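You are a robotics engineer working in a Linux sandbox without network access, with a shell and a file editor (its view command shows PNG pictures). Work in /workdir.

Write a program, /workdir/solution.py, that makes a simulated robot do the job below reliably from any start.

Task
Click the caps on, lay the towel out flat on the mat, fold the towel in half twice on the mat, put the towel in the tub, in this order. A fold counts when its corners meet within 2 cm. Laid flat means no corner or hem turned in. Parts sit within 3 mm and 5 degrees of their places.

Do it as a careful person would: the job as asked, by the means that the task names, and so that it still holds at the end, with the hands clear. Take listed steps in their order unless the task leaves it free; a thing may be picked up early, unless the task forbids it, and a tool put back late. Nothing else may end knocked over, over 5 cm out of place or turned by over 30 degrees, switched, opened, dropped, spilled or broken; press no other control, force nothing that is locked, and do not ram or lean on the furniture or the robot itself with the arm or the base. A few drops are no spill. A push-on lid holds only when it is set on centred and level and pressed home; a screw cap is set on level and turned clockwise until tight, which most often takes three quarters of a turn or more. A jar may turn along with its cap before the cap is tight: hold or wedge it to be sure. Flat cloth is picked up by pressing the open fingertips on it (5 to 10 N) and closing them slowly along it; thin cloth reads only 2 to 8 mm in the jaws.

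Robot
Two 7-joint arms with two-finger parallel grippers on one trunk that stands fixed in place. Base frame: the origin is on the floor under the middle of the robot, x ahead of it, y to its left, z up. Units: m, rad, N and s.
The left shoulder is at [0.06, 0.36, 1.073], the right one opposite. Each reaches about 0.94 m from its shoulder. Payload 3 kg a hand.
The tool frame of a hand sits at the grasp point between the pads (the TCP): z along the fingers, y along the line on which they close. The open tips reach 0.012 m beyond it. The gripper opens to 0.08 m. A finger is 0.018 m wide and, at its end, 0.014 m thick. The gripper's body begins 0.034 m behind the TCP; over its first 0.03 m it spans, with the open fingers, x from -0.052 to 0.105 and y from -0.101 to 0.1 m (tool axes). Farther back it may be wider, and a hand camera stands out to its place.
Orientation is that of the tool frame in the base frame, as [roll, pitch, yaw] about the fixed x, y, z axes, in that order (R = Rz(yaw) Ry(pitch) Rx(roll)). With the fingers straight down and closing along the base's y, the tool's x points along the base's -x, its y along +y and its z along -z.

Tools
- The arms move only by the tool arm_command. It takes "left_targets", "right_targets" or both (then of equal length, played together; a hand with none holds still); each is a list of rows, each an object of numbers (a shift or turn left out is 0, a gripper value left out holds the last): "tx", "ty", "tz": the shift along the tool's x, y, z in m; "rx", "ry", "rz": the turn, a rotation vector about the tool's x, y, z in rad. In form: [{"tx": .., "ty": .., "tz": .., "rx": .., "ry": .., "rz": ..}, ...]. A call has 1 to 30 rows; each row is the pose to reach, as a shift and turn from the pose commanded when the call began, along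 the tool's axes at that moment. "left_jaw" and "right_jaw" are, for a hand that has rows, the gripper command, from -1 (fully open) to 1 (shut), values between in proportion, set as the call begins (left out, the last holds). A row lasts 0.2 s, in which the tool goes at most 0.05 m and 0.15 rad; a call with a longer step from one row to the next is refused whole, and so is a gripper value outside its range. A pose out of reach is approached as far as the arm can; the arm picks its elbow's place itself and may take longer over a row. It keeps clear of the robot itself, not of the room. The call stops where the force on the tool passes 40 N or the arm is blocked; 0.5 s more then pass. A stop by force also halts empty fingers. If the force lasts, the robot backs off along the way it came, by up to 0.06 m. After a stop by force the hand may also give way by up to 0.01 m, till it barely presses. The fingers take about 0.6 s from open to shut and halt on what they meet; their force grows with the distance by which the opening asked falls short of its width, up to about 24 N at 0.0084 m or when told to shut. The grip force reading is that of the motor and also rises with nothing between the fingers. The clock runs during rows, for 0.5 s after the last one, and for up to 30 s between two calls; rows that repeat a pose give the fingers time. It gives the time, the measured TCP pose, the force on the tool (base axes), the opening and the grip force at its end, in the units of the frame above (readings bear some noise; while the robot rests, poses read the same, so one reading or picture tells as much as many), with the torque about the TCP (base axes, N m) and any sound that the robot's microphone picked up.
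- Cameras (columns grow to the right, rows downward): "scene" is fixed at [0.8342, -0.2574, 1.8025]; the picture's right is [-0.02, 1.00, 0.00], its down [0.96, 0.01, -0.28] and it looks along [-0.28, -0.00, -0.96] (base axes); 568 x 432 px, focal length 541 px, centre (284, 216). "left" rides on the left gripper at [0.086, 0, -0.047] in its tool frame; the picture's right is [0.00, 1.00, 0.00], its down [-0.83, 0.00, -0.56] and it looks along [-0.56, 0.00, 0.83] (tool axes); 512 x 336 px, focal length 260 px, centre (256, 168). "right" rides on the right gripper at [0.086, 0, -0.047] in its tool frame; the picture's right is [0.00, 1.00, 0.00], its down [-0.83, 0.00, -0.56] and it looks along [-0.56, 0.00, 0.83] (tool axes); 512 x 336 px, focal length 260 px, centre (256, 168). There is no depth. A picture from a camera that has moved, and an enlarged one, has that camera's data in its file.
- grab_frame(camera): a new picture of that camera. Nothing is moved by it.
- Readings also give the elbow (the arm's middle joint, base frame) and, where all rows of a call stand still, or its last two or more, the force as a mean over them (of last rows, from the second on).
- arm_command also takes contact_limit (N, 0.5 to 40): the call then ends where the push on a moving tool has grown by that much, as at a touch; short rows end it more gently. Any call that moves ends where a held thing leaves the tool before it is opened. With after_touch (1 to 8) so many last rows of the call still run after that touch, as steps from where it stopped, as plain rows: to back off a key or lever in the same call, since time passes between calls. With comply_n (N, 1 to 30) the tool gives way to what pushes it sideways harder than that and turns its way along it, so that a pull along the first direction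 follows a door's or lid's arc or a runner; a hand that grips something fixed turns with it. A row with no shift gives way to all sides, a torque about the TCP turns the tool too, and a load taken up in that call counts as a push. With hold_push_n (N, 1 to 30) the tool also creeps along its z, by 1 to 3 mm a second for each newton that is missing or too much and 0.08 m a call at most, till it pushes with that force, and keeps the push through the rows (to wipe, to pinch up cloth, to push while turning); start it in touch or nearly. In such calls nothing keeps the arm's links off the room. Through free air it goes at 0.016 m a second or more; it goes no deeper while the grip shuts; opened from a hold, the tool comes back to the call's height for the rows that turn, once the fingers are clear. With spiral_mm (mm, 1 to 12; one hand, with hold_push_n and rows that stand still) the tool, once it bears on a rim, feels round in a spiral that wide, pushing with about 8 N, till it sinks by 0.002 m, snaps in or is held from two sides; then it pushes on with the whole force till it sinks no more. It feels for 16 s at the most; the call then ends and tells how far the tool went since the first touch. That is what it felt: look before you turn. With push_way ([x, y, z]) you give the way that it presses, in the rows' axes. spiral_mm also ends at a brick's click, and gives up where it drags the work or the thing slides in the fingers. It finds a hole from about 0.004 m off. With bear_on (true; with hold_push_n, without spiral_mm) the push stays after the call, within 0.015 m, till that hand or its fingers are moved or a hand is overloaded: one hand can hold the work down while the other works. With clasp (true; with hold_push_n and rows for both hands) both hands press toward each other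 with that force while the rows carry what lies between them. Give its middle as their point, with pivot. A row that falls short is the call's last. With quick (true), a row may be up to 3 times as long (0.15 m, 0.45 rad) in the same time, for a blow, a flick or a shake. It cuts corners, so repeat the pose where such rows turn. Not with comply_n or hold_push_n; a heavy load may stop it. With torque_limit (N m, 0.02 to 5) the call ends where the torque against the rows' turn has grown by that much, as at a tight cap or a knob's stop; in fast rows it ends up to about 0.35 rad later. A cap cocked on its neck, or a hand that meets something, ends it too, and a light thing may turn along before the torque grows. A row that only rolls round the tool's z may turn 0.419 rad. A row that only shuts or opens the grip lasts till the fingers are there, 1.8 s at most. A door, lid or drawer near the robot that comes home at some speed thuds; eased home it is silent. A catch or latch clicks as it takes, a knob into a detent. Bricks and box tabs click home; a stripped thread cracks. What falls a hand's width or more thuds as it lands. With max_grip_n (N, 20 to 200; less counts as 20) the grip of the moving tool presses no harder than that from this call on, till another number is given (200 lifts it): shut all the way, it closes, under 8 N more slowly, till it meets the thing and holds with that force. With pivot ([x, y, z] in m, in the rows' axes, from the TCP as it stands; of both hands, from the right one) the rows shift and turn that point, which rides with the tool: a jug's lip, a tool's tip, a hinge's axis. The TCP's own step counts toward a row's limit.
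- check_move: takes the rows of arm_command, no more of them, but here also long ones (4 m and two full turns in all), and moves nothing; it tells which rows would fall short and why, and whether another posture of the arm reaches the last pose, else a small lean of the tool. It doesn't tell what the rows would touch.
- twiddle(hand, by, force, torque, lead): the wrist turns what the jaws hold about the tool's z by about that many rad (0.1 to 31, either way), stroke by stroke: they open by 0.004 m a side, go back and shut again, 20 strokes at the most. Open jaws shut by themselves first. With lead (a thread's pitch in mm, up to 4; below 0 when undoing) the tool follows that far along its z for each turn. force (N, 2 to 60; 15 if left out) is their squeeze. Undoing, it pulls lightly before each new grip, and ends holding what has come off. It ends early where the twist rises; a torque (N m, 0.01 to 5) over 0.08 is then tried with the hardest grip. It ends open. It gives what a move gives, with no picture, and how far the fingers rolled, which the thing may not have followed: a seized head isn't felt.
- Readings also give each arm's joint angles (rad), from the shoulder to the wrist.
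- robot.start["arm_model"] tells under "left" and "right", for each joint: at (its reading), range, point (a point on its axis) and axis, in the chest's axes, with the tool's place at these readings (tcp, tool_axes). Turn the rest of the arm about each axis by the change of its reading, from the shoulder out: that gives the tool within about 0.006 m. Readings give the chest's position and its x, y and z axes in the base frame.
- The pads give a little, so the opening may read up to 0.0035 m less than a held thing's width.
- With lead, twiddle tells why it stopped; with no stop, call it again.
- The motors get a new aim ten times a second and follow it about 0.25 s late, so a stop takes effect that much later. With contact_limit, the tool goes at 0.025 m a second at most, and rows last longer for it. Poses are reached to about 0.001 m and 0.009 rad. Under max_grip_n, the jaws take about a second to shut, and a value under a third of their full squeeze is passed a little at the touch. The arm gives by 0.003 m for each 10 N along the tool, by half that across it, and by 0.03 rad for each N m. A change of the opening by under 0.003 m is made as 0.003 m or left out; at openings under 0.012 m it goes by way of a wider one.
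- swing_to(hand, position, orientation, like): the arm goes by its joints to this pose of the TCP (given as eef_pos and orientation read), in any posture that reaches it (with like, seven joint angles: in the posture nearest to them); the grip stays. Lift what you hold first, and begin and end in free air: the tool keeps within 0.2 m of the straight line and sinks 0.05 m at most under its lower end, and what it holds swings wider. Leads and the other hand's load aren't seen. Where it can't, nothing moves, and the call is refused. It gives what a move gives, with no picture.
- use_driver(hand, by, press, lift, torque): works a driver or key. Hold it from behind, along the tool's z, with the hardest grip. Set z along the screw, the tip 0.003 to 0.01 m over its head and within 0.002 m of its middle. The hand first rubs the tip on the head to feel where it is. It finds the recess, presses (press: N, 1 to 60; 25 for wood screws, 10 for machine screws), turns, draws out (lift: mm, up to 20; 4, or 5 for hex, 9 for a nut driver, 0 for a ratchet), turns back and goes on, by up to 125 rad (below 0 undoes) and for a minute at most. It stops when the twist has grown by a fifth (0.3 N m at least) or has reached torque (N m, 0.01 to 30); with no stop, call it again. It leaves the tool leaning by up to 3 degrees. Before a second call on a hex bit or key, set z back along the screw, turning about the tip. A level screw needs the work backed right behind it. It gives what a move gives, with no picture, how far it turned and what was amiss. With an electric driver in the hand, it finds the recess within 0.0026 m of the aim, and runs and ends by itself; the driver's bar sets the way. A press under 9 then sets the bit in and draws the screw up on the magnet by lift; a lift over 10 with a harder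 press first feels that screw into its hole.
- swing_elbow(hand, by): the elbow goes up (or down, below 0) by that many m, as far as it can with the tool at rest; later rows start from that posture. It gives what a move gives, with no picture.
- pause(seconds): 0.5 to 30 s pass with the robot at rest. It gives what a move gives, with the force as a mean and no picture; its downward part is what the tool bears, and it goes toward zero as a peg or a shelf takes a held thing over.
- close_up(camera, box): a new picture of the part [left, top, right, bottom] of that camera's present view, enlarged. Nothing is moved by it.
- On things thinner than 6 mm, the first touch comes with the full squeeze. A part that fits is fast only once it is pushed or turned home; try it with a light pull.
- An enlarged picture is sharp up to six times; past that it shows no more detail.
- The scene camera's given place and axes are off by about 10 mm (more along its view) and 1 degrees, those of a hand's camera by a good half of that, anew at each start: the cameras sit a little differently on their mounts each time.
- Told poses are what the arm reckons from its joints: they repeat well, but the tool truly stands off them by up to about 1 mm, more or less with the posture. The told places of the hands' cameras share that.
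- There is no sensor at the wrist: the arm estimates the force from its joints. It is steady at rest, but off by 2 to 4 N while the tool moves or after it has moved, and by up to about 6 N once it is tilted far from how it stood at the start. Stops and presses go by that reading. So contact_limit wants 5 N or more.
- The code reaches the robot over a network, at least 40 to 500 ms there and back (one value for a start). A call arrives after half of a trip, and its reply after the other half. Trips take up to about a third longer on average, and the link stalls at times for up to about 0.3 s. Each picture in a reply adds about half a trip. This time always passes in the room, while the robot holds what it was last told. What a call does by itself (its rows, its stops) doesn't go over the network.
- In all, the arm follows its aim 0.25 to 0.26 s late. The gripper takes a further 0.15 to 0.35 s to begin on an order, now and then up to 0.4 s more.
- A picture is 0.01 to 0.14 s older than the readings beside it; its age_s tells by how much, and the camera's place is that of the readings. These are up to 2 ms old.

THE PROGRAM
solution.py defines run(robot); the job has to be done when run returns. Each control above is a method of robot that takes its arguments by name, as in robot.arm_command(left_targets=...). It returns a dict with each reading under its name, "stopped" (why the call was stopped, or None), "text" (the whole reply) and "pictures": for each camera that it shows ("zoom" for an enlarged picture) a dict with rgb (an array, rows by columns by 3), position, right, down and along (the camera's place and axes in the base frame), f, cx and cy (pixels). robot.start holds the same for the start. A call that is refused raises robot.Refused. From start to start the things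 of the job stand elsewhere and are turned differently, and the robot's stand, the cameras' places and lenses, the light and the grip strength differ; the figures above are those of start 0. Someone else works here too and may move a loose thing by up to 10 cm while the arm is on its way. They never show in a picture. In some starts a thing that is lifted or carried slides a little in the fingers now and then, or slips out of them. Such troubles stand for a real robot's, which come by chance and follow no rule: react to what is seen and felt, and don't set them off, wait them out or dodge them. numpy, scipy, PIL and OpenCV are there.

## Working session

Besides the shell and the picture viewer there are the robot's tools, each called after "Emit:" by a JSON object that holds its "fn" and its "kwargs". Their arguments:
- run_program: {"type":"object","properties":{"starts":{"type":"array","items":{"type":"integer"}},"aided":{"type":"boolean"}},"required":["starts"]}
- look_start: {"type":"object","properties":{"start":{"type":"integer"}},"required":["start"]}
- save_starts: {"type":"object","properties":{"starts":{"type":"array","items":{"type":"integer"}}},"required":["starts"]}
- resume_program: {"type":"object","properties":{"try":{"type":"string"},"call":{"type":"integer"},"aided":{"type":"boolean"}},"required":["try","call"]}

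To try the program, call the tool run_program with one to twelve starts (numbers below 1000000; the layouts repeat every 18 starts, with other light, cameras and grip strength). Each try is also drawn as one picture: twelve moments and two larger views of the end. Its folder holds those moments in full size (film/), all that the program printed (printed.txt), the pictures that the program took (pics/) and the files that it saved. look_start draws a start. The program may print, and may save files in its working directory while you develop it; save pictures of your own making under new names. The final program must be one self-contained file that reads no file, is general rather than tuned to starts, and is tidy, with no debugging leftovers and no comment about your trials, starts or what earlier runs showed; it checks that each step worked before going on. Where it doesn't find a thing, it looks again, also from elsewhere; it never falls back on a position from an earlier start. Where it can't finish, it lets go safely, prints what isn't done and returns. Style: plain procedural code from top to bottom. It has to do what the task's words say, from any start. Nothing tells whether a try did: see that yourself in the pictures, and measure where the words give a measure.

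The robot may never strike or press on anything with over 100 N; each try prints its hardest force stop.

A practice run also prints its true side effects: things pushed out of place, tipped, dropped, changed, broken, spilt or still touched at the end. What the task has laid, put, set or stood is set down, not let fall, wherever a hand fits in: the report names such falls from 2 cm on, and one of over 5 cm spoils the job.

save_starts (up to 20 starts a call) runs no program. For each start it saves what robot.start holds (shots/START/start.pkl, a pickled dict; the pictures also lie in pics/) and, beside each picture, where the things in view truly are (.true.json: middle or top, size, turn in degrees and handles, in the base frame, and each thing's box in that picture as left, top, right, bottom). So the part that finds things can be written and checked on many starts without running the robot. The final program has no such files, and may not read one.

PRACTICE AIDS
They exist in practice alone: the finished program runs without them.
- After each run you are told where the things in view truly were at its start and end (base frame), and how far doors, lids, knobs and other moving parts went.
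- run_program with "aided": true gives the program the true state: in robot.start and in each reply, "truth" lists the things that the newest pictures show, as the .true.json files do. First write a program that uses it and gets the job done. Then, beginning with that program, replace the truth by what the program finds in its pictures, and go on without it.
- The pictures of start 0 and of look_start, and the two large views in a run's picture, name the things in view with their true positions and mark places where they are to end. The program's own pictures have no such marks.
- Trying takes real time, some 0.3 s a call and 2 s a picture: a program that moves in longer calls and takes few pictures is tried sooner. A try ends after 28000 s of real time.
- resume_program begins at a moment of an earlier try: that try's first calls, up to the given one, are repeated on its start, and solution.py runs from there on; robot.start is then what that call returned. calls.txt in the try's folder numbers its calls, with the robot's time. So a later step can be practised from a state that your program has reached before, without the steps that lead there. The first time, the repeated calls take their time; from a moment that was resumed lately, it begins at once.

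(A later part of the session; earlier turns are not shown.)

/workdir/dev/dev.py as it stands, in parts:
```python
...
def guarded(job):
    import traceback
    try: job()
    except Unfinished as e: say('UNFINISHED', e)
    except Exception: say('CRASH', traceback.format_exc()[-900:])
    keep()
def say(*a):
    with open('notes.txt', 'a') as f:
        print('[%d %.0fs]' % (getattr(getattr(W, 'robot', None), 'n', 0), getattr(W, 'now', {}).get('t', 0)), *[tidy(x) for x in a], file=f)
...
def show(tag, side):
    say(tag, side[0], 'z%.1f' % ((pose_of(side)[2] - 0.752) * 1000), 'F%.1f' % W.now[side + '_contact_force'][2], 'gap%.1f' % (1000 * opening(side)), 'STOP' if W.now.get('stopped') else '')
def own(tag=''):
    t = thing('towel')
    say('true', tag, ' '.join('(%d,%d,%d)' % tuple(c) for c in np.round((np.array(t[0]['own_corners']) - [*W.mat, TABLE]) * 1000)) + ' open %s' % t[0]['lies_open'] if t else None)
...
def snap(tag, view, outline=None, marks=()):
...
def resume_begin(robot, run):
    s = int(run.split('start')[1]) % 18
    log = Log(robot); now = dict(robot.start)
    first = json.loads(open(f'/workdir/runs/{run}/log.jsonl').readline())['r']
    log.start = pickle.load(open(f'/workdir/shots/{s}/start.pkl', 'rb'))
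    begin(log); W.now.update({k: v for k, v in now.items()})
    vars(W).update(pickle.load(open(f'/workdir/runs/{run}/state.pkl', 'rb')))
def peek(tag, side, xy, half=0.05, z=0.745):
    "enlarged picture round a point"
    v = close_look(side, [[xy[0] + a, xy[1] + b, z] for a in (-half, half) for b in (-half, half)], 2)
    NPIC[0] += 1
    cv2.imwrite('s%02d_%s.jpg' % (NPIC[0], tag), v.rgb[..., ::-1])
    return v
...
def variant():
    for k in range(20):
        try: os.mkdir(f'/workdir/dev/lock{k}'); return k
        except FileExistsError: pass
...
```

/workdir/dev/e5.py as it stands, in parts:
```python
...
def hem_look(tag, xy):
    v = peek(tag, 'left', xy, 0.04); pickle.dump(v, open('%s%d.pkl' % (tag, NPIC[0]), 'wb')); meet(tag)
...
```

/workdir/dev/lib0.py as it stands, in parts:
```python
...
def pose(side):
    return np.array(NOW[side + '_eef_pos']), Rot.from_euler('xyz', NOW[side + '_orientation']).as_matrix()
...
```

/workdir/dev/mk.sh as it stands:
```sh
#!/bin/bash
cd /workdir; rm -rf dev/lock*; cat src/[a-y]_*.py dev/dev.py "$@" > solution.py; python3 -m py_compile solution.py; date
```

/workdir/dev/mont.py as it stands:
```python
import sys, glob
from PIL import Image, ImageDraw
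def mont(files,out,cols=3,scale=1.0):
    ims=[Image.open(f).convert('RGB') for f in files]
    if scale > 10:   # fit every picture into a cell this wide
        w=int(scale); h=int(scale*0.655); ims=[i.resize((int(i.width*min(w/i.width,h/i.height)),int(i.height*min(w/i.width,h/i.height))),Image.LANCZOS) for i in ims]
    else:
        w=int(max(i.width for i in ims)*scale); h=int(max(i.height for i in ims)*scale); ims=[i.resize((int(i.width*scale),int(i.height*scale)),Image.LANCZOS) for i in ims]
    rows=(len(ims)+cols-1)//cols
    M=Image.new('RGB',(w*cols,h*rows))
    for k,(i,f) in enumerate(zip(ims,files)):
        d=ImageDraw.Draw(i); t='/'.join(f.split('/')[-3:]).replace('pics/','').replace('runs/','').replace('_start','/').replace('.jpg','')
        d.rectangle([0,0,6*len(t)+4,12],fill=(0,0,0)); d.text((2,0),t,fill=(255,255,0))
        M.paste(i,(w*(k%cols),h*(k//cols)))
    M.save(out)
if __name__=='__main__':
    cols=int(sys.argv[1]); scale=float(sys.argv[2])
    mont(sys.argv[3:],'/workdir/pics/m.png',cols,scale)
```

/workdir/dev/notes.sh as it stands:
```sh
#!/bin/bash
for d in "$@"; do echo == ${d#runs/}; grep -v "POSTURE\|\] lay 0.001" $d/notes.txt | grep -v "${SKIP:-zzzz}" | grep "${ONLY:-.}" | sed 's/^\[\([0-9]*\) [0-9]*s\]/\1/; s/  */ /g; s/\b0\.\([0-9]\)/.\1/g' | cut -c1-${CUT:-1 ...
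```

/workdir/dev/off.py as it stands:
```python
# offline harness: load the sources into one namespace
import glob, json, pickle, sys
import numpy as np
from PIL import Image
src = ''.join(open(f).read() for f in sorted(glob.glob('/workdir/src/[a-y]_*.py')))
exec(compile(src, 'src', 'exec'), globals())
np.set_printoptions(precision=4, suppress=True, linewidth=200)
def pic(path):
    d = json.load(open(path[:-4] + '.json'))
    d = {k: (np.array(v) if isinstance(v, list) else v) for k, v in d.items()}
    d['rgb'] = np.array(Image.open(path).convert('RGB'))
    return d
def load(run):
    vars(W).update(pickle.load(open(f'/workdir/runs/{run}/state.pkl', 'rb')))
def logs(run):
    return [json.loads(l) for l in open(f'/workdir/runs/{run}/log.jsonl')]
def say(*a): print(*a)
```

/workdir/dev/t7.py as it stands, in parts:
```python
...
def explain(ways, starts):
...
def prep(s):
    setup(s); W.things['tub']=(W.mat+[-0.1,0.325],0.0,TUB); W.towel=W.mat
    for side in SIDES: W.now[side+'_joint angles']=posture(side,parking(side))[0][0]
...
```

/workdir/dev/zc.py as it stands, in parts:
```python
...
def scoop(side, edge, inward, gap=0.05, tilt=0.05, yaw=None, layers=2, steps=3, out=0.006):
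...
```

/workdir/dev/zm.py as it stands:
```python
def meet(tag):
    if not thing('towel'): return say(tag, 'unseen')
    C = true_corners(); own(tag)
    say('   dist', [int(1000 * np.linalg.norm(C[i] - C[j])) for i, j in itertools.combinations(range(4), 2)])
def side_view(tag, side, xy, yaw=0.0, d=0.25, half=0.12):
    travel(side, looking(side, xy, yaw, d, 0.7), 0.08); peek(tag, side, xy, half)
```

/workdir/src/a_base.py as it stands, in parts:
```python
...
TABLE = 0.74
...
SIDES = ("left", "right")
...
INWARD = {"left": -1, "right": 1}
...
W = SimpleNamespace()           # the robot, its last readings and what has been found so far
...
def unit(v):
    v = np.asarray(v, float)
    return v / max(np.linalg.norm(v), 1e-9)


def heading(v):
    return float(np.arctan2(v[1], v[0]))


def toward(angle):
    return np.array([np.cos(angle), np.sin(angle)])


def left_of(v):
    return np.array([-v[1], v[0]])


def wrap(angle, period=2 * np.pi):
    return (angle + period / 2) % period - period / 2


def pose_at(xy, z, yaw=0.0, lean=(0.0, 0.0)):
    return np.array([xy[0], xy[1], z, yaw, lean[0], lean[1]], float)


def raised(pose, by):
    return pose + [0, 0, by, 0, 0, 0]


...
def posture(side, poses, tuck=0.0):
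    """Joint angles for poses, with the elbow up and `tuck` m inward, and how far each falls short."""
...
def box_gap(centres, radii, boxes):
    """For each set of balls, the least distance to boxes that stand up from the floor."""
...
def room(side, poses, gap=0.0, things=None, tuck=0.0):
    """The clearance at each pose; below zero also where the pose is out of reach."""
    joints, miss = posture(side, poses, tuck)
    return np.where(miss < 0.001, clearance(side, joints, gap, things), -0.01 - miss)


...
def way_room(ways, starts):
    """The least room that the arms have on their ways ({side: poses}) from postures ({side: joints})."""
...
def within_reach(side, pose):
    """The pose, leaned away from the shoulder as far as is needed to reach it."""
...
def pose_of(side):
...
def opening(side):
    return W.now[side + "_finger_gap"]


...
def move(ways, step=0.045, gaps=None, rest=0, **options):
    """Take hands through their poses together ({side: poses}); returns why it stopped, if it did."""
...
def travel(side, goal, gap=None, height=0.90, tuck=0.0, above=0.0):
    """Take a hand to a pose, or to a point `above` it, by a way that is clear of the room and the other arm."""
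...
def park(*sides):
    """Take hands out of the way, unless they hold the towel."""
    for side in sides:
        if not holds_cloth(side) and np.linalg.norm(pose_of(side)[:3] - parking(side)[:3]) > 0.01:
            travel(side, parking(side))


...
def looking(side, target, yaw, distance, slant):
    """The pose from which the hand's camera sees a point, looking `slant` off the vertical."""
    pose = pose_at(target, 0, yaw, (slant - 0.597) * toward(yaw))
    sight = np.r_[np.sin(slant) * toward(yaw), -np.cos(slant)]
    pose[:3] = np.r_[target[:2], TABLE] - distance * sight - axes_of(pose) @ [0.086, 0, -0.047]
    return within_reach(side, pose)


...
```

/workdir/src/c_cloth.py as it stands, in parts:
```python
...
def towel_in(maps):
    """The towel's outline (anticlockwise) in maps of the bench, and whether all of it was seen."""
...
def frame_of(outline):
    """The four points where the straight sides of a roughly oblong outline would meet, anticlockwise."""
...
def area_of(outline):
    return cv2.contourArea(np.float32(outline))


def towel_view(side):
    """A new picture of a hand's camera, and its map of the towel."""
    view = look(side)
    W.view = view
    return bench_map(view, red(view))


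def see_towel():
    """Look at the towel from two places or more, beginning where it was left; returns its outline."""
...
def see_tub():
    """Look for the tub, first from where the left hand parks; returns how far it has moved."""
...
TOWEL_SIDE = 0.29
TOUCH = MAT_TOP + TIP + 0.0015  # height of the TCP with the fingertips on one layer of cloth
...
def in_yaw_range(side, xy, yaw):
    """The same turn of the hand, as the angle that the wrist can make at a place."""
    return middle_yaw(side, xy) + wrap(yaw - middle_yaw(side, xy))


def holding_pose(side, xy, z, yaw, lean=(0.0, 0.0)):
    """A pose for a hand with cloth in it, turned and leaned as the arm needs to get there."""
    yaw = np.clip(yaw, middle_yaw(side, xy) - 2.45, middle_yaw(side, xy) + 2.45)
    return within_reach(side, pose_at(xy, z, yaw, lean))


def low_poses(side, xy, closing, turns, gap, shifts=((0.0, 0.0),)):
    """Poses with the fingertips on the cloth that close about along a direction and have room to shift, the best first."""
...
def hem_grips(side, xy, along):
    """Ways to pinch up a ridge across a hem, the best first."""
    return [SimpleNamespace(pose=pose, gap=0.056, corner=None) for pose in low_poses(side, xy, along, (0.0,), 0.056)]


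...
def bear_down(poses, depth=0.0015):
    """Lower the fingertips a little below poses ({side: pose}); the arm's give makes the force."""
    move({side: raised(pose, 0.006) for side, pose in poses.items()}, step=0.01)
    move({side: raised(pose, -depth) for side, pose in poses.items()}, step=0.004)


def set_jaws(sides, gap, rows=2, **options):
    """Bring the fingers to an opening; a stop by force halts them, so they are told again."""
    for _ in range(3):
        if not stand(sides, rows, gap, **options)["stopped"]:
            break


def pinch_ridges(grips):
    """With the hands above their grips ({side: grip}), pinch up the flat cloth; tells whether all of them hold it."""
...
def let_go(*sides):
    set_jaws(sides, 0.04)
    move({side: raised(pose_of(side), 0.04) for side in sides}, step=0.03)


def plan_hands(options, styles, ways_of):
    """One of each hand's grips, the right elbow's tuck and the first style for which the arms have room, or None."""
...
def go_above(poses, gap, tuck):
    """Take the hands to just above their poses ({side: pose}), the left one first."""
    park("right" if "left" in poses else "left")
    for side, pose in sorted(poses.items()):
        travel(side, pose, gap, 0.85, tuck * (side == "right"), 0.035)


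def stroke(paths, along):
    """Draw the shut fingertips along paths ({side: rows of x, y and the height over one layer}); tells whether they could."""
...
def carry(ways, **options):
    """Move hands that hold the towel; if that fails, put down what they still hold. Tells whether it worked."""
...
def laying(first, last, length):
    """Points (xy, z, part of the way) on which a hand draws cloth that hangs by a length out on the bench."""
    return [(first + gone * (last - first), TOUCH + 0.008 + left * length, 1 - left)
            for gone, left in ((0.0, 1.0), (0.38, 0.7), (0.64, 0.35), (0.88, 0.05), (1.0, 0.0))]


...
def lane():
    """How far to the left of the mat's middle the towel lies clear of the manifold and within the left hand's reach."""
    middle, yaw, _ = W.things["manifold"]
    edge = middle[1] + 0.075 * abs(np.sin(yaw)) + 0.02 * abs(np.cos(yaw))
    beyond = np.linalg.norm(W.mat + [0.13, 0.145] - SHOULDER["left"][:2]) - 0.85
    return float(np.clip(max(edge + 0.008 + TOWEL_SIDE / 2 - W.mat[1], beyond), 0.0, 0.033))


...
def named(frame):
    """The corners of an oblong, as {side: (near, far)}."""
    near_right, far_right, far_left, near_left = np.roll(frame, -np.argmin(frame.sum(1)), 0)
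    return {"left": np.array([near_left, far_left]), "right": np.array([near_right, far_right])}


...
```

View /workdir/pics/m.png

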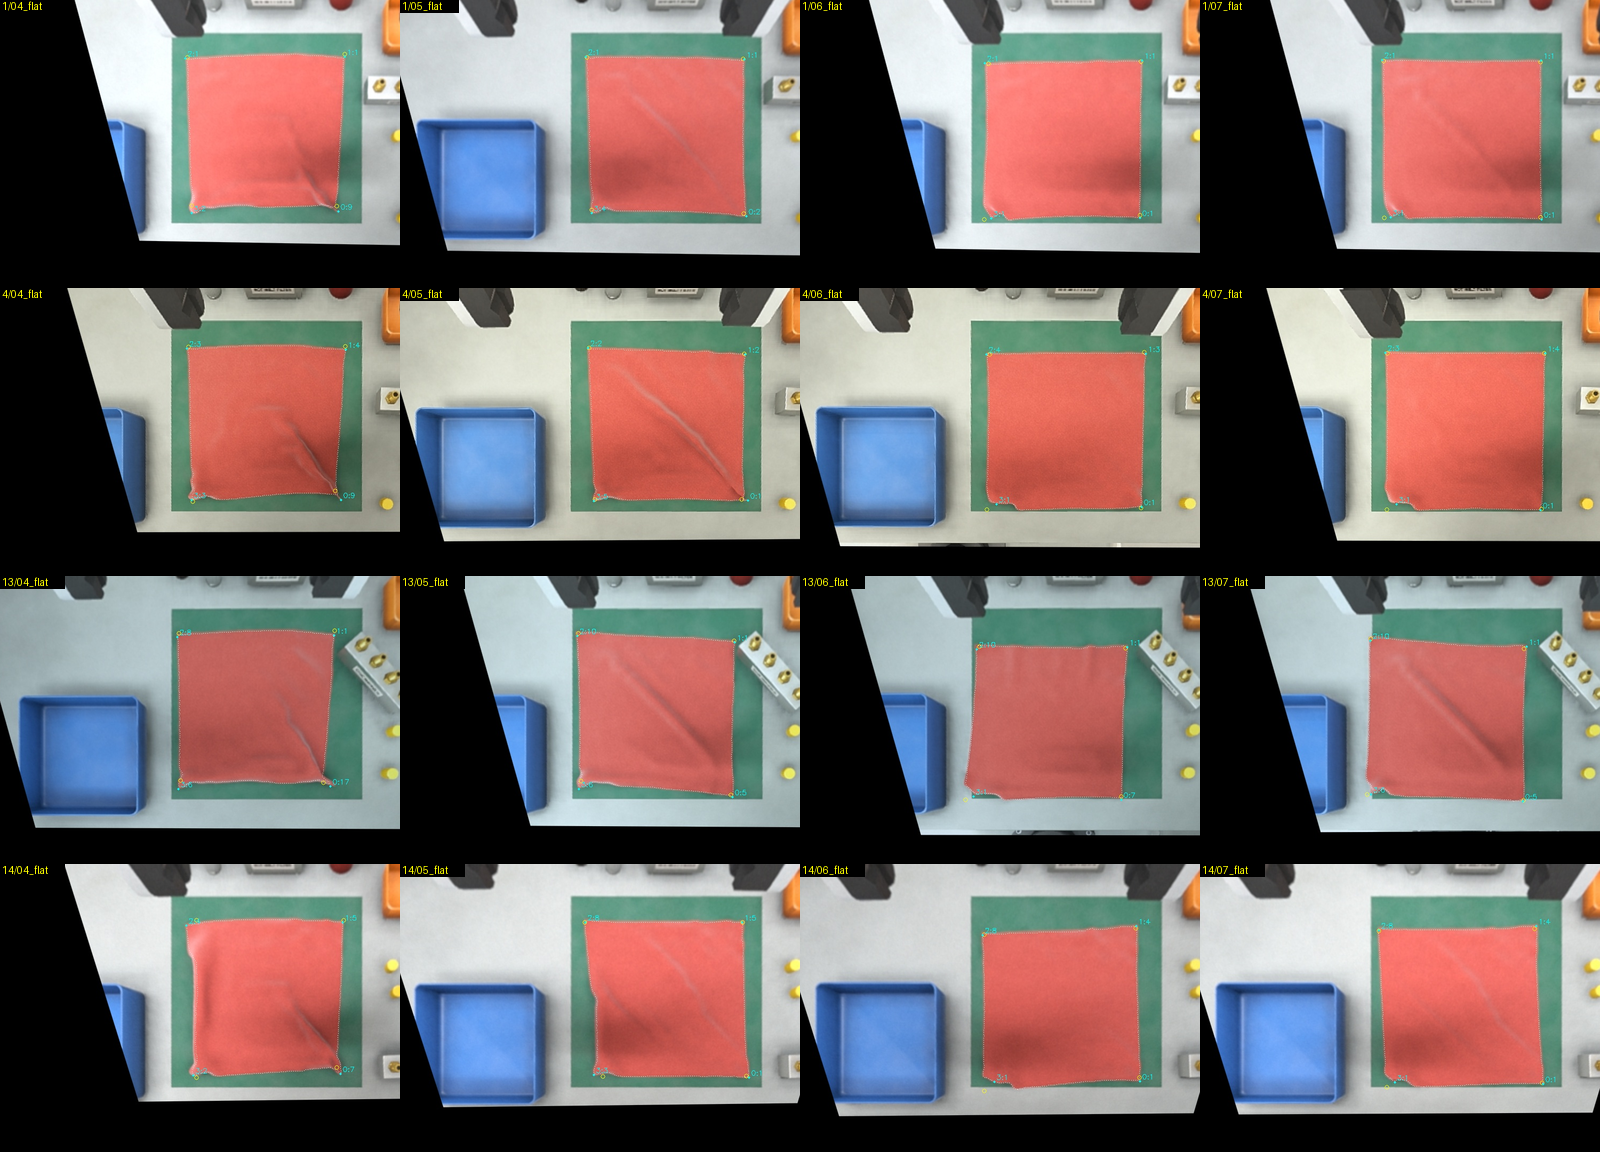

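```bash
cd /workdir && cat > dev/f1.py <<'EOF'
def unpinch(outline, left, right, inside, g0, g1, extra=0.003, depth=0.0015, pull=True):
    line = unit(left - right)
    slack = max(np.sqrt(2) * TOWEL_SIDE - np.linalg.norm(left - right), 0.0) / 2
    options, pulls = {}, {}
    for side, corner, out in (("left", left, line), ("right", right, -line)):
        press = outline[np.argmin(np.linalg.norm(outline - corner - 0.03 * out, axis=1))] - inside * out
        pulls[side] = pose_at((slack + extra) * out * pull, 0)
        options[side] = [SimpleNamespace(pose=p) for p in low_poses(side, press, left_of(line), (0.0, 0.2, -0.2), max(g1, 0.02), [(0, 0), pulls[side][:2]])]
    plan = plan_hands(options, [None], lambda grips, _: {s: [g.pose, g.pose + pulls[s]] for s, g in grips.items()})
    P = {s: g.pose for s, g in plan[0].items()}; say('plan', P['left'][3:], P['right'][3:], slack)
    go_above(P, g0, plan[1]); peek('above', 'left', left, 0.04)
    bear_down(P, depth); show('down', 'left'); show('down', 'right'); peek('down', 'left', left, 0.04)
    if g1 > g0:
        set_jaws(SIDES, g1, max_grip_n=20); show('open', 'left'); peek('open', 'left', left, 0.04)
    move({s: pose_of(s) + pulls[s] for s in SIDES}, step=0.004); show('pulled', 'left'); show('pulled', 'right')
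    move({s: raised(pose_of(s), 0.05) for s in SIDES}); peek('after', 'left', left, 0.04); own('after')
def state(tag):
    outline = see_towel()
    cover, ends = area_of(outline) / TOWEL_SIDE ** 2, named(frame_of(outline))
    frame = np.stack([ends[side] for side in SIDES])
    sides = np.concatenate([np.linalg.norm(np.diff(frame, axis=axis), axis=-1).ravel() for axis in (0, 1)])
    say('SEEN %.3f' % cover, (sides * 1000).round(), (np.linalg.norm(outline - frame[:, :, None], axis=-1).min(-1).ravel() * 1000).round()); own()
    snap(tag, W.view, outline)
    return outline, frame
def job():
    v = variant(); say('variant', v)
    W.towel = W.mat + [-0.02, 0.0]
    outline, _ = towel_in([towel_view('right')]); ends = named(frame_of(outline)); frame = np.stack([ends[s] for s in SIDES])
    inside, g0, g1 = ((0.036, 0.016, 0.04), (0.026, 0.012, 0.03), (0.05, 0.0, 0.0), (0.048, 0.02, 0.05))[v]
    unpinch(outline, frame[0, 0], frame[1, 1], inside, g0, g1)
    state('end')
def run(robot):
    resume_begin(robot, '049_start4'); guarded(job)
EOF
bash dev/mk.sh dev/zm.py dev/f1.py; sed -n 80,88p runs/049_start4/calls.txt | cut -c1-150
```

```text
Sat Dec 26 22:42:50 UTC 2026
80 166.2 s swing_to
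81 168.0 s arm_command
82 168.3 s grab_frame
83 170.2 s swing_to
84 171.2 s arm_command
85 171.6 s grab_frame
86 174.4 s swing_to
87 177.7 s swing_to
88 178.9 s arm_command
```

Emit:
{"fn": "resume_program", "kwargs": {"try": "049_start4", "call": 85, "aided": true}}

```text
start 4: the program ran to its end; ended at 206 s after 24 calls; force stops 2, the hardest at 40 N; side effects: none; picture: runs/061_start4/film.png
truly, at the start (base frame, m): glue manifold middle [0.511, -0.686, 0.763], turned -92.0 degrees; yellow port cap middle [0.326, -0.628, 0.749], turned 34.0 degrees; yellow port cap middle [0.4, -0.68, 0.749], turned -173.0 degrees; yellow port cap middle [0.38, -0.747, 0.749], turned 62.0 degrees; yellow port cap middle [0.321, -0.747, 0.749], turned 97.0 degrees; towel middle [0.605, -0.123, 0.755], its own corners [[0.588, -0.118, 0.741], [0.568, -0.193, 0.743], [0.555, -0.166, 0.759], [0.669, -0.017, 0.741]], 28% lying open; mat top [0.49, -0.405, 0.741], turned -90.0 degrees; tub top [0.39, -0.08, 0.744], turned -90.0 degrees; burnt screen middle [0.74, -0.245, 0.765], turned -90.0 degrees; tub middle [0.39, -0.08, 0.765], turned -90.0 degrees; screen retainer middle [0.77, -0.185, 0.745], turned -90.0 degrees; new screen middle [0.725, -0.305, 0.765], turned -90.0 degrees; filter bell middle [0.735, -0.545, 0.777], turned -90.0 degrees; glue filter base middle [0.745, -0.42, 0.803], turned -90.0 degrees; scrap tray middle [0.67, -0.675, 0.755], turned -90.0 degrees
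truly, at the end (base frame, m): glue manifold middle [0.511, -0.686, 0.763], turned -92.0 degrees; yellow port cap middle [0.326, -0.628, 0.749], turned 34.0 degrees; yellow port cap middle [0.4, -0.68, 0.749], turned -173.0 degrees; yellow port cap middle [0.38, -0.747, 0.749], turned 62.0 degrees; yellow port cap middle [0.321, -0.747, 0.749], turned 97.0 degrees; towel middle [0.468, -0.407, 0.743], its own corners [[0.332, -0.556, 0.742], [0.608, -0.556, 0.743], [0.617, -0.258, 0.744], [0.32, -0.264, 0.742]], 96% lying open; mat top [0.49, -0.405, 0.741], turned -90.0 degrees; tub top [0.39, -0.08, 0.744], turned -90.0 degrees; test record slip middle [0.325, 0.19, 0.881], its own corners [[0.275, 0.224, 0.88], [0.275, 0.156, 0.881], [0.375, 0.156, 0.88], [0.375, 0.224, 0.88]], 100% lying open; test record slip middle [0.329, 0.262, 0.881], its own corners [[0.279, 0.296, 0.88], [0.279, 0.228, 0.88], [0.379, 0.228, 0.88], [0.379, 0.296, 0.88]], 100% lying open; filter bell middle [0.735, -0.545, 0.777], turned -90.0 degrees; tub middle [0.39, -0.08, 0.765], turned -90.0 degrees; scrap tray middle [0.67, -0.675, 0.755], turned -90.0 degrees; glue filter base middle [0.745, -0.42, 0.803], turned -90.0 degrees; new screen middle [0.725, -0.305, 0.765], turned -90.0 degrees
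```

```bash
cd /workdir; bash dev/notes.sh runs/061_start4; python3 dev/mont.py 3 500 runs/061_start4/s*.jpg
```

```text
== 061_start4
0 variant 0
1 plan [-.798 0. -0. ] [-.798 .07 -.072] .008489
9 down l z2.6 F4.4 gap15.7 
9 down r z4.4 F2.4 gap15.8 
11 open l z2.6 F5.2 gap39.2 
13 ODD row 3 (right hand): the force on the tool passed its limit at 40 
13 pulled l z2.9 F0.6 gap39.6 STOP
13 pulled r z4.1 F5.2 gap39.8 STOP
15 true after (-159,-151,2) (117,-151,3) (126,147,4) (-171,141,2) open .96
24 SEEN .977 [282. 294. 298. 273.] [3. 2. 2. 2.]
24 true (-159,-151,2) (117,-151,3) (126,147,4) (-171,141,2) open .96
```

View /workdir/pics/m.png

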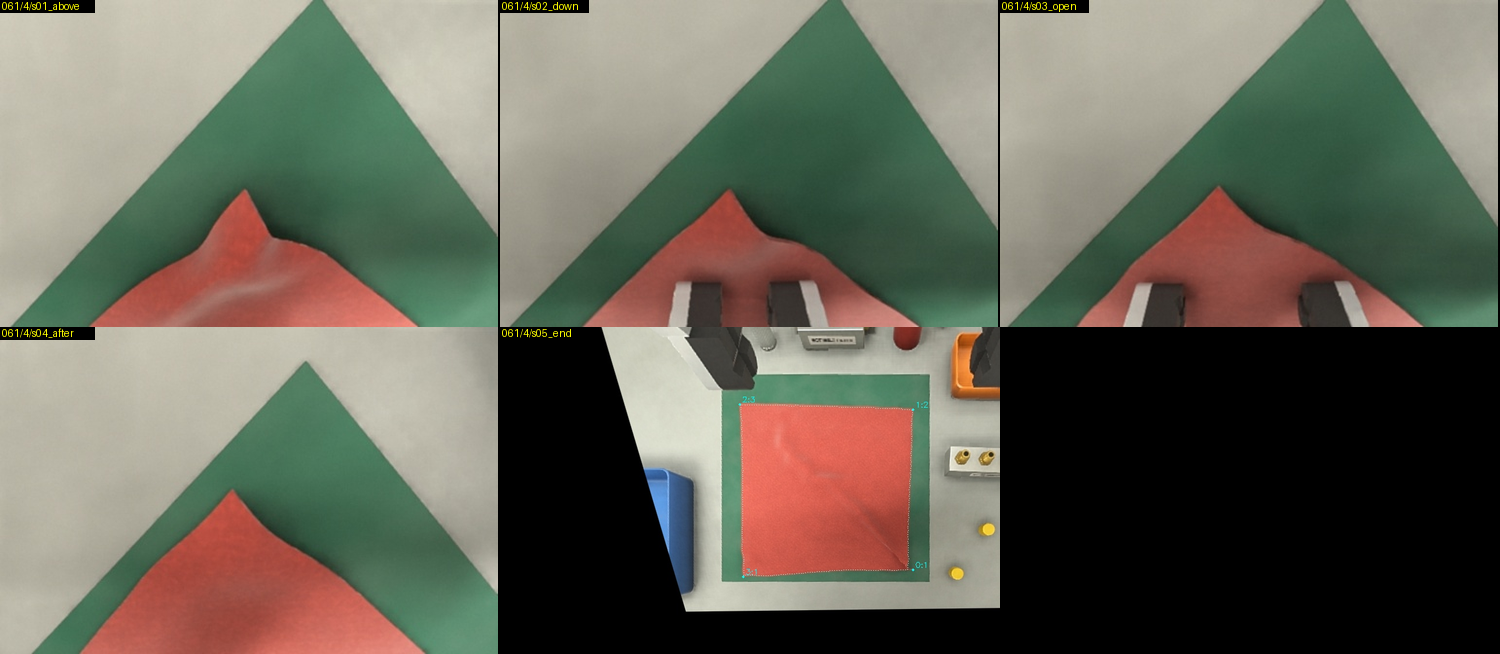

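```bash
cd /workdir && python3 - <<'EOF'
import json, numpy as np
np.set_printoptions(precision=4, suppress=True, linewidth=200)
L=[json.loads(l) for l in open('runs/061_start4/log.jsonl')]
for e in L[7:16]:
    r=e['r']
    print(e['n'],e['call'],{k:(len(v) if isinstance(v,list) else v) for k,v in e['kw'].items()}, r.get('t'), np.array(r.get('right_eef_pos',[])), r.get('right_contact_force'), r.get('right_torque'), r.get('stopped'))
print(L[13]['kw']['right_targets'])
print({k:v for k,v in L[13]['r'].items() if k!='truth'})
EOF
grep -h "ODD" runs/049_*/notes.txt | sed 's/^[^ ]* [^ ]* //' | cut -c1-60 | sed 's/row [0-9]*//' | sort | uniq -c; grep -c ODD runs/049_*/notes.txt
```

```text
7 close_up {'camera': 'left', 'box': 4} None [] None None None
8 arm_command {'left_targets': 3, 'right_targets': 3} 184.9 [ 0.5791 -0.5262  0.7609] [0.9, -1.9, 0.3] [0.23, -0.07, 0.06] None
9 arm_command {'left_targets': 2, 'right_targets': 2} 186.1 [ 0.5796 -0.525   0.7564] [-0.5, -1.9, 2.4] [0.31, -0.22, 0.14] None
10 close_up {'camera': 'left', 'box': 4} None [] None None None
11 arm_command {'max_grip_n': 20, 'left_targets': 2, 'left_jaw': 0.0, 'right_targets': 2, 'right_jaw': 0.0} 188.7 [ 0.5795 -0.525   0.7566] [0.0, -1.0, 0.4] [0.14, -0.23, 0.04] None
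12 close_up {'camera': 'left', 'box': 4} None [] None None None
13 arm_command {'left_targets': 3, 'right_targets': 3} 190.9 [ 0.5865 -0.5333  0.7561] [-0.4, 0.3, 5.2] [0.05, 0.0, 0.01] stopped in row 3 (right hand): the force on the tool passed its limit at 40 N (the readings are from after the stop); the commanded pose is now the measured one
14 arm_command {'left_targets': 2, 'right_targets': 2} 192.1 [ 0.5866 -0.5333  0.8058] [1.8, -1.8, -1.6] [0.17, 0.06, -0.02] None
15 close_up {'camera': 'left', 'box': 4} None [] None None None
[{'tx': -0.0038082263885931235, 'ty': -1.0663684246544825e-05, 'tz': 0.0004051971004741641, 'rx': -1.1821781501228878e-18, 'ry': 5.386879973468136e-16, 'rz': 3.469509308538168e-16}, {'tx': -0.00761645277718617, 'ty': -2.1327368493169014e-05, 'tz': 0.0008103942009483199, 'rx': -1.1821781501228878e-18, 'ry': 5.386879973468136e-16, 'rz': 3.469509308538168e-16}, {'tx': -0.011424679165779293, 'ty': -3.1991052739713624e-05, 'tz': 0.001215591301422484, 'rx': -1.1821781501228878e-18, 'ry': 5.386879973468136e-16, 'rz': 3.469509308538168e-16}]
{'stopped': 'stopped in row 3 (right hand): the force on the tool passed its limit at 40 N (the readings are from after the stop); the commanded pose is now the measured one', 't': 190.9, 'left_eef_pos': [0.3528, -0.2882, 0.7549], 'left_orientation': [3.142, 0.007, 2.339], 'left_contact_force': [0.2, -0.3, 0.6], 'left_torque': [0.02, -0.06, -0.03], 'left_finger_gap': 0.0396, 'left_finger_force': 0.2, 'left_joint angles': [1.127, 0.942, 0.023, 1.468, -0.031, 0.726, 0.363], 'left_elbow': [0.1891, 0.084, 1.1921], 'right_eef_pos': [0.5865, -0.5333, 0.7561], 'right_orientation': [-3.141, 0.106, 2.346], 'right_contact_force': [-0.4, 0.3, 5.2], 'right_torque': [0.05, 0.0, 0.01], 'right_finger_gap': 0.0398, 'right_finger_force':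 0.0, 'right_joint angles': [-0.267, 0.59, -0.049, 2.22, -0.091, 0.239, 0.576], 'right_elbow': [0.2939, -0.4279, 1.29], "left joints allow a turn about the tool's z of": [4.363, -2.094], "right joints allow a turn about the tool's z of": [2.269, -4.887], 'chest position': [-0.0002, 0.0001, 1.0731], 'chest axes': [[1.0, 0.0, 0.0001], [0.0, 1.0, -0.0001], [-0.0001, 0.0001, 1.0]], 'stops so far': '2, the hardest at 40 N', 'stopped in row 3 (right hand)': 'the force on the tool passed its limit at 40 N (the readings are from after the stop); the commanded pose is now the measured one'}
      1 ODD  (left hand): the force on the tool passed its limi
      5 ODD  (right hand): the force on the tool passed its li
      3 ODD  (right hand): the force on the tool passed its lim
      1 ODD  ['left hand out of reach, approached as far as the arm 
runs/049_start0/notes.txt:2
runs/049_start1/notes.txt:1
runs/049_start10/notes.txt:0
runs/049_start11/notes.txt:0
runs/049_start12/notes.txt:0
runs/049_start13/notes.txt:0
runs/049_start14/notes.txt:0
runs/049_start16/notes.txt:0
runs/049_start2/notes.txt:0
runs/049_start4/notes.txt:5
runs/049_start6/notes.txt:2
runs/049_start8/notes.txt:0
```

```bash
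cd /workdir && python3 dev/mont.py 4 450 runs/060_start10/s*.jpg
```

```text
(no output)
```

View /workdir/pics/m.png

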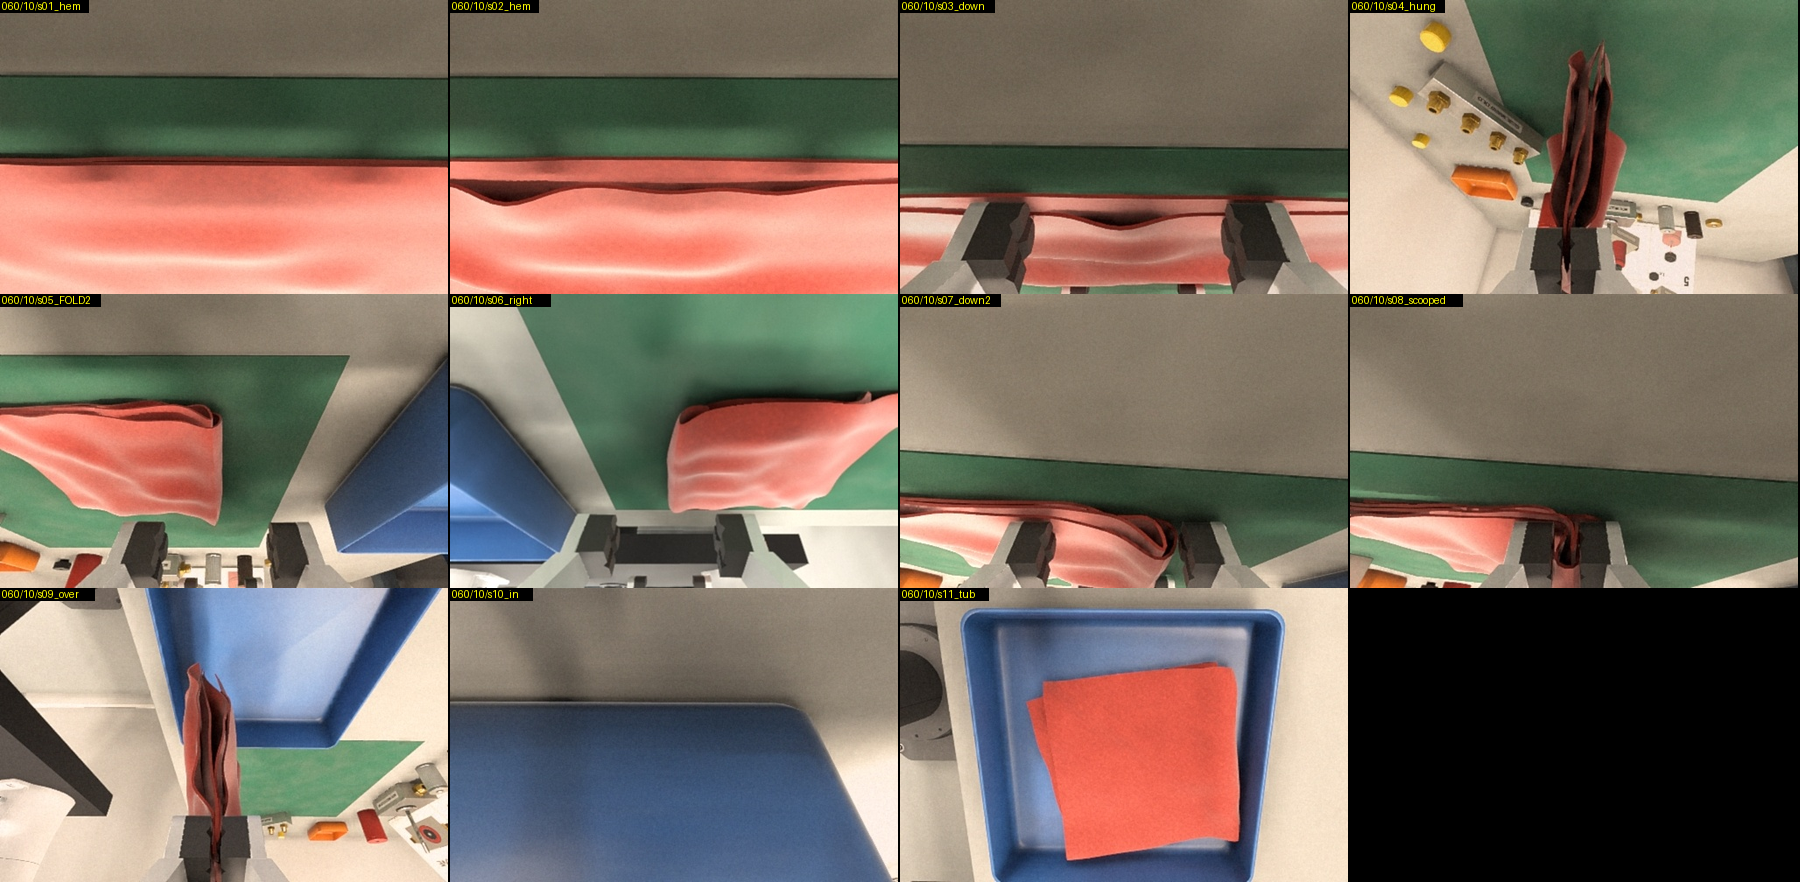

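```bash
cd /workdir && cp src/d_fold.py dev/d_fold_v2.py && cp src/c_cloth.py dev/c_cloth_v6.py && cat > src/d_fold.py <<'EOF'


# ---------------------------------------------------------------- folding

LEAN = 0.3                      # hands that work close together lean toward each other by this much
DRAG = 0.175                    # how far the hands go to draw the doubled towel out on the mat
STRIP_X = -0.08                 # where, from the mat's middle, both hands have room to work on the doubled towel


def see_folded():
    """The outline of the folded towel, seen from straight above."""
    park("left")
    poses = np.array([looking("right", W.towel - [0.03, 0.0], yaw, 0.32, 0.05) for yaw in (np.pi, 0.0)])
    travel("right", poses[np.argmax(room("right", poses, 0.08) > 0.02)], 0.08)
    outline, whole = towel_in([towel_view("right")])
    return outline if whole else see_towel()


def size_of(outline):
    """The short and the long side of the smallest oblong round an outline, and the part of it that is filled."""
    short, long = sorted(cv2.minAreaRect(np.float32(outline))[1])
    return short, long, area_of(outline) / (short * long)


def lay_crease(ways, hanging, onward):
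    """Carry the pinched towel till it hangs (at that pose of its ways), lay it down and tip the crease over."""
    if not (carry({side: way[1:hanging + 1] for side, way in ways.items()}, step=0.025, rest=2)
            and carry({side: way[hanging + 1:] for side, way in ways.items()}, step=0.02)):
        return False
    set_jaws(SIDES, 0.035, max_grip_n=200)
    move({side: pose_of(side) + [pose_at(onward, 0.001), pose_at(onward, 0.06)] for side in SIDES}, step=0.015)
    return True


def first_fold_ways(grips, last):
    """From grips on both side hems up till the halves hang together (at the fourth pose), and down away from the robot."""
    left, right = (grips[side].pose[:2] for side in SIDES)
    middle, half, angle = (left + right) / 2, np.linalg.norm(left - right) / 2, wrap(heading(left - right) - np.pi / 2)
    first = last - [DRAG, 0.0]
    steps = [(middle, TOUCH + 0.06, 0), (middle, TOUCH + 0.13, 0), (first, TOUCH + 0.165, 1)]
    steps += [(xy, z, 1) for xy, z, _ in laying(first, last, 0.145)]
    return {side: [grip.pose] + [holding_pose(side, xy - INWARD[side] * half * toward(np.pi / 2 + angle * (1 - part)),
                                              z + grip.pose[2] - TOUCH, grip.pose[3] - part * angle, (1 - part) * grip.pose[4:])
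                                 for xy, z, part in steps]
            for side, grip in grips.items()}


def strip_places():
    """Places where the hands can end the first fold with the towel clear of the manifold."""
    middle, yaw, boxes = W.things["manifold"]
    turn = Rotation.from_rotvec([0, 0, yaw]).as_matrix()
    for spare, x, y in itertools.product((0.004, -0.02), STRIP_X + np.array([0.06, 0.08, 0.1]), (0.0, 0.016, 0.031)):
        edge = np.linspace([x - DRAG, y - 0.146, TABLE], [x + 0.02, y - 0.146, TABLE], 20) + [*(W.mat - middle), 0]
        if box_gap(edge @ turn, np.zeros(20), boxes) > spare:
            yield W.mat + [x, y]


def first_fold(ends):
    """Lift the towel by its side hems and lay it down doubled, with the lower half a little longer."""
    options = {side: hem_grips(side, (near + far) / 2 - W.bias * along + 0.02 * INWARD[side] * left_of(along), along)
               for side, (near, far) in ends.items() for along in [unit(far - near)]}
    plan = plan_hands(options, strip_places(), first_fold_ways)
    say('fold plan', [len(o) for o in options.values()], plan and ([g.pose[3:] for g in plan[0].values()], plan[1], plan[2] - W.mat))
    if plan is None:
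        return False
    grips, tuck, last = plan
    go_above({side: grip.pose for side, grip in grips.items()}, grips["left"].gap, tuck)
    if not pinch_ridges(grips):
        let_go(*SIDES)
        return False
    W.towel = last - [0.06, 0.0]
    return lay_crease(first_fold_ways(grips, last), 3, (0.035, 0.0))


def abreast(steps):
    """Ways of the hands, leaning toward each other, for steps of middle, height, span and the left one's bearing."""
    return {side: np.array([within_reach(side, pose_at(xy, z + 0.002, in_yaw_range(side, xy, heading(inward)), LEAN * inward))
                            for middle, z, span, angle in steps
                            for inward in [INWARD[side] * toward(angle)] for xy in [middle - inward * span / 2]])
            for side in SIDES}


def roomiest(choices):
    """The first of several pairs of ways on which the arms have room, else the one on which they have most."""
    best, most = None, -np.inf
    for ways in choices:
        space = way_room(ways, {side: posture(side, way[0])[0][0] for side, way in ways.items()})
        if space > most:
            best, most = ways, space
        if most > 0.002:
            break
    say('room', most)
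    return best


def second_fold_ways(outline):
    """Ways from grips on the middle of the strip's hems and of its crease up (to the fourth pose), and down to the left."""
    ends = named(frame_of(outline))
    along = unit(ends["left"].mean(0) - ends["right"].mean(0))
    middle = np.mean([*ends.values()], (0, 1)) - W.bias2 * along
    across = (outline - middle)[abs((outline - middle) @ along) < 0.04] @ left_of(along)
    near, far = np.median(across[across > 0]) - W.inset, np.median(across[across < 0]) + 0.005
    middle, span, angle = middle + (near + far) / 2 * left_of(along), near - far, heading(along) + np.pi / 2
    for y, x in itertools.product((0.1, 0.07, 0.04, 0.0), STRIP_X + np.array([0.0, 0.02, 0.04])):
        first, last = W.mat + [x, max(y - DRAG, -0.1)], W.mat + [x, y]
        steps = [(middle, TOUCH + z, span, angle) for z in (0.0, 0.06, 0.13)] + [(first, TOUCH + 0.165, span, np.pi)]
        yield abreast(steps + [(xy, z, span, np.pi) for xy, z, _ in laying(first, last, 0.145)])


def slide_upper(outline):
    """Press on the upper half of the strip near both ends and slide it a little back from the lower hem."""
    paths = {}
    for side, (near, far) in named(frame_of(outline)).items():
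        ahead = unit(far - near)
        middle = (near + far) / 2 + 0.025 * INWARD[side] * left_of(ahead)
        paths[side] = np.array([[*(middle + way * 0.004 * ahead), -0.0005] for way in (-1, 1)])
    stroke(paths, ahead)


def second_fold():
    """Pinch both layers of the strip across its middle and lay it down doubled again; tells whether the hands did so."""
    for attempt in range(3):
        outline = see_folded()
        short, long, filled = size_of(outline)
        snap('strip', W.view, outline); say('STRIP', short, long, filled); meet('FOLD1')
        if not (0.135 < short < W.wide and 0.275 < long < 0.315 and filled > 0.9):
            return False
        ways = roomiest(second_fold_ways(outline))
        grips = {side: SimpleNamespace(pose=way[0], gap=0.056) for side, way in ways.items()}
        go_above({side: way[0] for side, way in ways.items()}, 0.056, 0.0); hem_look(ways['left'][0][:2])
        if pinch_ridges(grips) and opening("left") > W.both:
            W.towel = (ways["left"][-1, :2] + ways["right"][-1, :2]) / 2 - [0.0, 0.06]
            return lay_crease(ways, 3, (0.0, W.tip))
        set_jaws(SIDES, 0.056)
        let_go(*SIDES)
        if attempt < 2:
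            slide_upper(outline)
    return False


# ---------------------------------------------------------------- into the tub

def tub_ways(middle, span, angle):
    """Ways from grips on the crease up and over the tub (to the sixth pose), and down into it away from the robot."""
    tub, yaw, _ = W.things["tub"]
    back, ahead, end = toward(angle + np.pi / 2), toward(yaw), yaw + np.pi / 2
    first, last = tub - W.tubfirst * ahead, tub + W.tublast * ahead
    for z, x in itertools.product((0.19, 0.22), (0.0, 0.04, -0.04)):
        steps = [(middle + by * back, TOUCH + up, span, angle) for by, up in ((0.0, 0.0), (0.01, 0.04), (0.05, 0.12), (0.05, z))]
        steps += [((middle + tub) / 2 + [x, 0.0], TOUCH + z, span, (angle + end) / 2), (tub - 0.05 * ahead, TOUCH + z, span, end)]
        steps += [(first, TOUCH + 0.14, span, end)] + [(xy, z + 0.012, span, end) for xy, z, _ in laying(first, last, 0.1)]
        yield abreast(steps)


def gather_crease(ways, outward):
    """Set one finger of each hand on the folded towel and turn its crease up against it with the other."""
    S, tilt, z, mode = W.scoop
    poses = {side: way[0] + pose_at(S / 2 * outward, z, 0.0, -tilt * outward) for side, way in ways.items()}
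    go_above(poses, S, 0.0)
    bear_down(poses, 0.0); show('down', 'left'); show('down', 'right'); peek('down', 'left', poses['left'][:2], 0.05)
    if mode == 0:
        move({side: pose - pose_at(S / 2 * outward, 0.0) for side, pose in poses.items()}, step=0.004, gaps=dict.fromkeys(SIDES, 0.0), max_grip_n=20)
    for part in np.arange(1, mode + 1) / max(mode, 1):
        move({side: pose - pose_at(part * S / 2 * outward, 0.0) for side, pose in poses.items()}, step=0.004,
             gaps=dict.fromkeys(SIDES, (1 - part) * S), max_grip_n=200 if part < 1 else 20)
    set_jaws(SIDES, 0.0, max_grip_n=20); show('scooped', 'left'); show('scooped', 'right'); peek('scooped', 'left', poses['left'][:2], 0.05); meet('scooped')
    return all(map(holds_cloth, SIDES))


def put_in_tub(outline):
    """Take the folded towel by both ends of its last crease and lay it into the tub; tells whether the hands did so."""
    near, far = named(frame_of(outline))["left"]
    outward = left_of(unit(far - near))
    grip = (near + far) / 2 - (W.scoop[0] - 0.006) * outward, np.linalg.norm(far - near) - 0.022, heading(outward) + np.pi / 2
    see_tub()
    ways = roomiest(tub_ways(*grip))
    if not gather_crease(ways, outward):
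        let_go(*SIDES)
        return False
    if not carry({side: way[1:6] for side, way in ways.items()}, step=0.025, rest=2):
        return False
    peek('over', 'left', W.things['tub'][0], 0.2); meet('over')
    if not carry({side: way[6:] for side, way in ways.items()}, step=0.015):
        return False
    set_jaws(SIDES, 0.03, max_grip_n=200)
    move({side: raised(pose_of(side), 0.09) for side in SIDES}, step=0.02)
    W.towel = W.things["tub"][0]
    return True
EOF
cat dev/t1.py | head -40
```

```text
exec(open('/workdir/dev/off.py').read())
sys.path.insert(0,'/workdir/dev'); import viz, time
def setup(s):
    T=viz.truth(s); W.things={}; W.robot=SimpleNamespace(start=viz.start(s)); W.now=dict(W.robot.start)
    W.mat=np.array([t for t in T if t['name']=='mat'][0]['top'][:2])
    m=[t for t in T if t['name']=='glue manifold'][0]
    W.things['manifold']=(np.array(m['centre'][:2]),np.radians(m['yaw']),MANIFOLD)
    return [np.array(t['centre'][:2]) for t in T if t['name']=='yellow port cap']
if __name__=='__main__':
  setup(0)
  for side in SIDES:
    t0=time.time(); q,m=posture(side,pose_of(side)); print(q,m,joints_of(side),time.time()-t0); print(arm_balls(side,q,0)[0][0,:8])
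    print(posture(side,pose_at((0.4,-0.4*INWARD[side]),0.76,0),0.14))
  for s in range(18):
    caps=setup(s); t0=time.time()
    f=lambda xy,z,o: ' '.join('%3d%s'%(round(1000*min(h.merit,0.02)),' tT'[int(h.tuck*10+.5)]) for h in holds_at(xy,z,o))
    P=sorted(ports_now(),key=lambda p:p[1])
    print('%2d'%s,' | '.join(f(p,CAP_SEATED,P) for p in P[:1]),' CAPS ',' | '.join(f(c,CAP_HOLD,caps) for c in caps), round(time.time()-t0,1))
```

```bash
cd /workdir && cat dev/off.py | head -20; cat > dev/t20.py <<'EOF'
exec(open("/workdir/dev/t7.py").read().rsplit("if __"+"name__",1)[0])
def rect(c, a, b):
    P=np.array([[-a,-b],[a,-b],[a,b],[-a,b],[-a,-b]])/2+c
    return np.vstack([np.linspace(p,q,150,endpoint=False) for p,q in zip(P,P[1:])])
W.bias=.0075; W.bias2=.005; W.inset=.002; W.tubfirst=.07; W.tublast=.052; W.scoop=(0.034,0.15,0.003,0)
def ex(ways):
    st={side: posture(side, way[0])[0][0] for side, way in ways.items()}
    r=way_room(ways,st); print('   room',round(r,4))
    if r<0.002: explain(ways,st)
for s in [int(a) for a in sys.argv[1:]]:
    prep(s); t0=time.time(); print('==',s,W.mat,'lane',round(lane(),3))
    ends=named(frame_of(rect(W.mat+[-0.015,lane()],.293,.293)))
    options = {side: hem_grips(side, (near + far) / 2 - W.bias * along + 0.02 * INWARD[side] * left_of(along), along) for side, (near, far) in ends.items() for along in [unit(far - near)]}
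    plan = plan_hands(options, strip_places(), first_fold_ways)
    print('   fold1', plan and (plan[1], plan[2]-W.mat), round(time.time()-t0,1))
    last=plan[2]
    ex(next(second_fold_ways(rect(last+[-0.06,0],.147,.296))))
    ex(next(tub_ways(W.mat+[-0.08,0.114-0.028],0.125,np.pi)))
EOF
python3 dev/t20.py 0 1 2 4 5 7 8 9 10 12 13 15 17
```

```text
# offline harness: load the sources into one namespace
import glob, json, pickle, sys
import numpy as np
from PIL import Image
src = ''.join(open(f).read() for f in sorted(glob.glob('/workdir/src/[a-y]_*.py')))
exec(compile(src, 'src', 'exec'), globals())
np.set_printoptions(precision=4, suppress=True, linewidth=200)
def pic(path):
    d = json.load(open(path[:-4] + '.json'))
    d = {k: (np.array(v) if isinstance(v, list) else v) for k, v in d.items()}
    d['rgb'] = np.array(Image.open(path).convert('RGB'))
    return d
def load(run):
    vars(W).update(pickle.load(open(f'/workdir/runs/{run}/state.pkl', 'rb')))
def logs(run):
    return [json.loads(l) for l in open(f'/workdir/runs/{run}/log.jsonl')]
def say(*a): print(*a)
== 0 [ 0.64  -0.255] lane 0.001
   fold1 (0.0, array([-0.02,  0.  ])) 0.3
   room 0.0009
    left  []
    right  []
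    between 0.001 19
   room -0.0273
    left  [(0.007, 'tub', 64, 66)]
    right  [(0.007, 'tub', 61, 66)]
    between -0.027 61
== 1 [ 0.54  -0.155] lane 0.0
   fold1 (0.0, array([-0.02,  0.  ])) 0.3
   room 0.012
   room -0.0064
    left  [(0.007, 'tub', 64, 66)]
    right  [(0.007, 'tub', 61, 66)]
    between -0.006 19
== 2 [ 0.54  -0.155] lane 0.033
   fold1 (0.0, array([-0.02 ,  0.031])) 0.3
   room 0.012
   room -0.0064
    left  [(0.007, 'tub', 64, 66)]
    right  [(0.007, 'tub', 61, 66)]
    between -0.006 19
== 4 [ 0.49  -0.405] lane 0.0
   fold1 (0.0, array([0., 0.])) 1.1
   room 0.012
   room -0.0433
    left  [(0.007, 'tub', 64, 66)]
    right  [(0.007, 'tub', 61, 66)]
    between -0.043 66
== 5 [ 0.54  -0.255] lane 0.0
   fold1 (0.0, array([0., 0.])) 1.1
   room 0.012
   room -0.0255
    left  [(0.007, 'tub', 64, 66)]
    right  [(0.007, 'tub', 61, 66)]
    between -0.025 66
== 7 [ 0.64  -0.205] lane 0.0
   fold1 (0.0, array([-0.02,  0.  ])) 0.3
   room 0.0029
   room -0.0258
    left  [(0.007, 'tub', 64, 66)]
    right  [(0.007, 'tub', 61, 66)]
    between -0.026 19
== 8 [ 0.49  -0.305] lane 0.0
   fold1 None 5.1Traceback (most recent call last):
  File "/workdir/dev/t20.py", line 16, in <module>
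    last=plan[2]
         ~~~~^^^
TypeError: 'NoneType' object is not subscriptable
```

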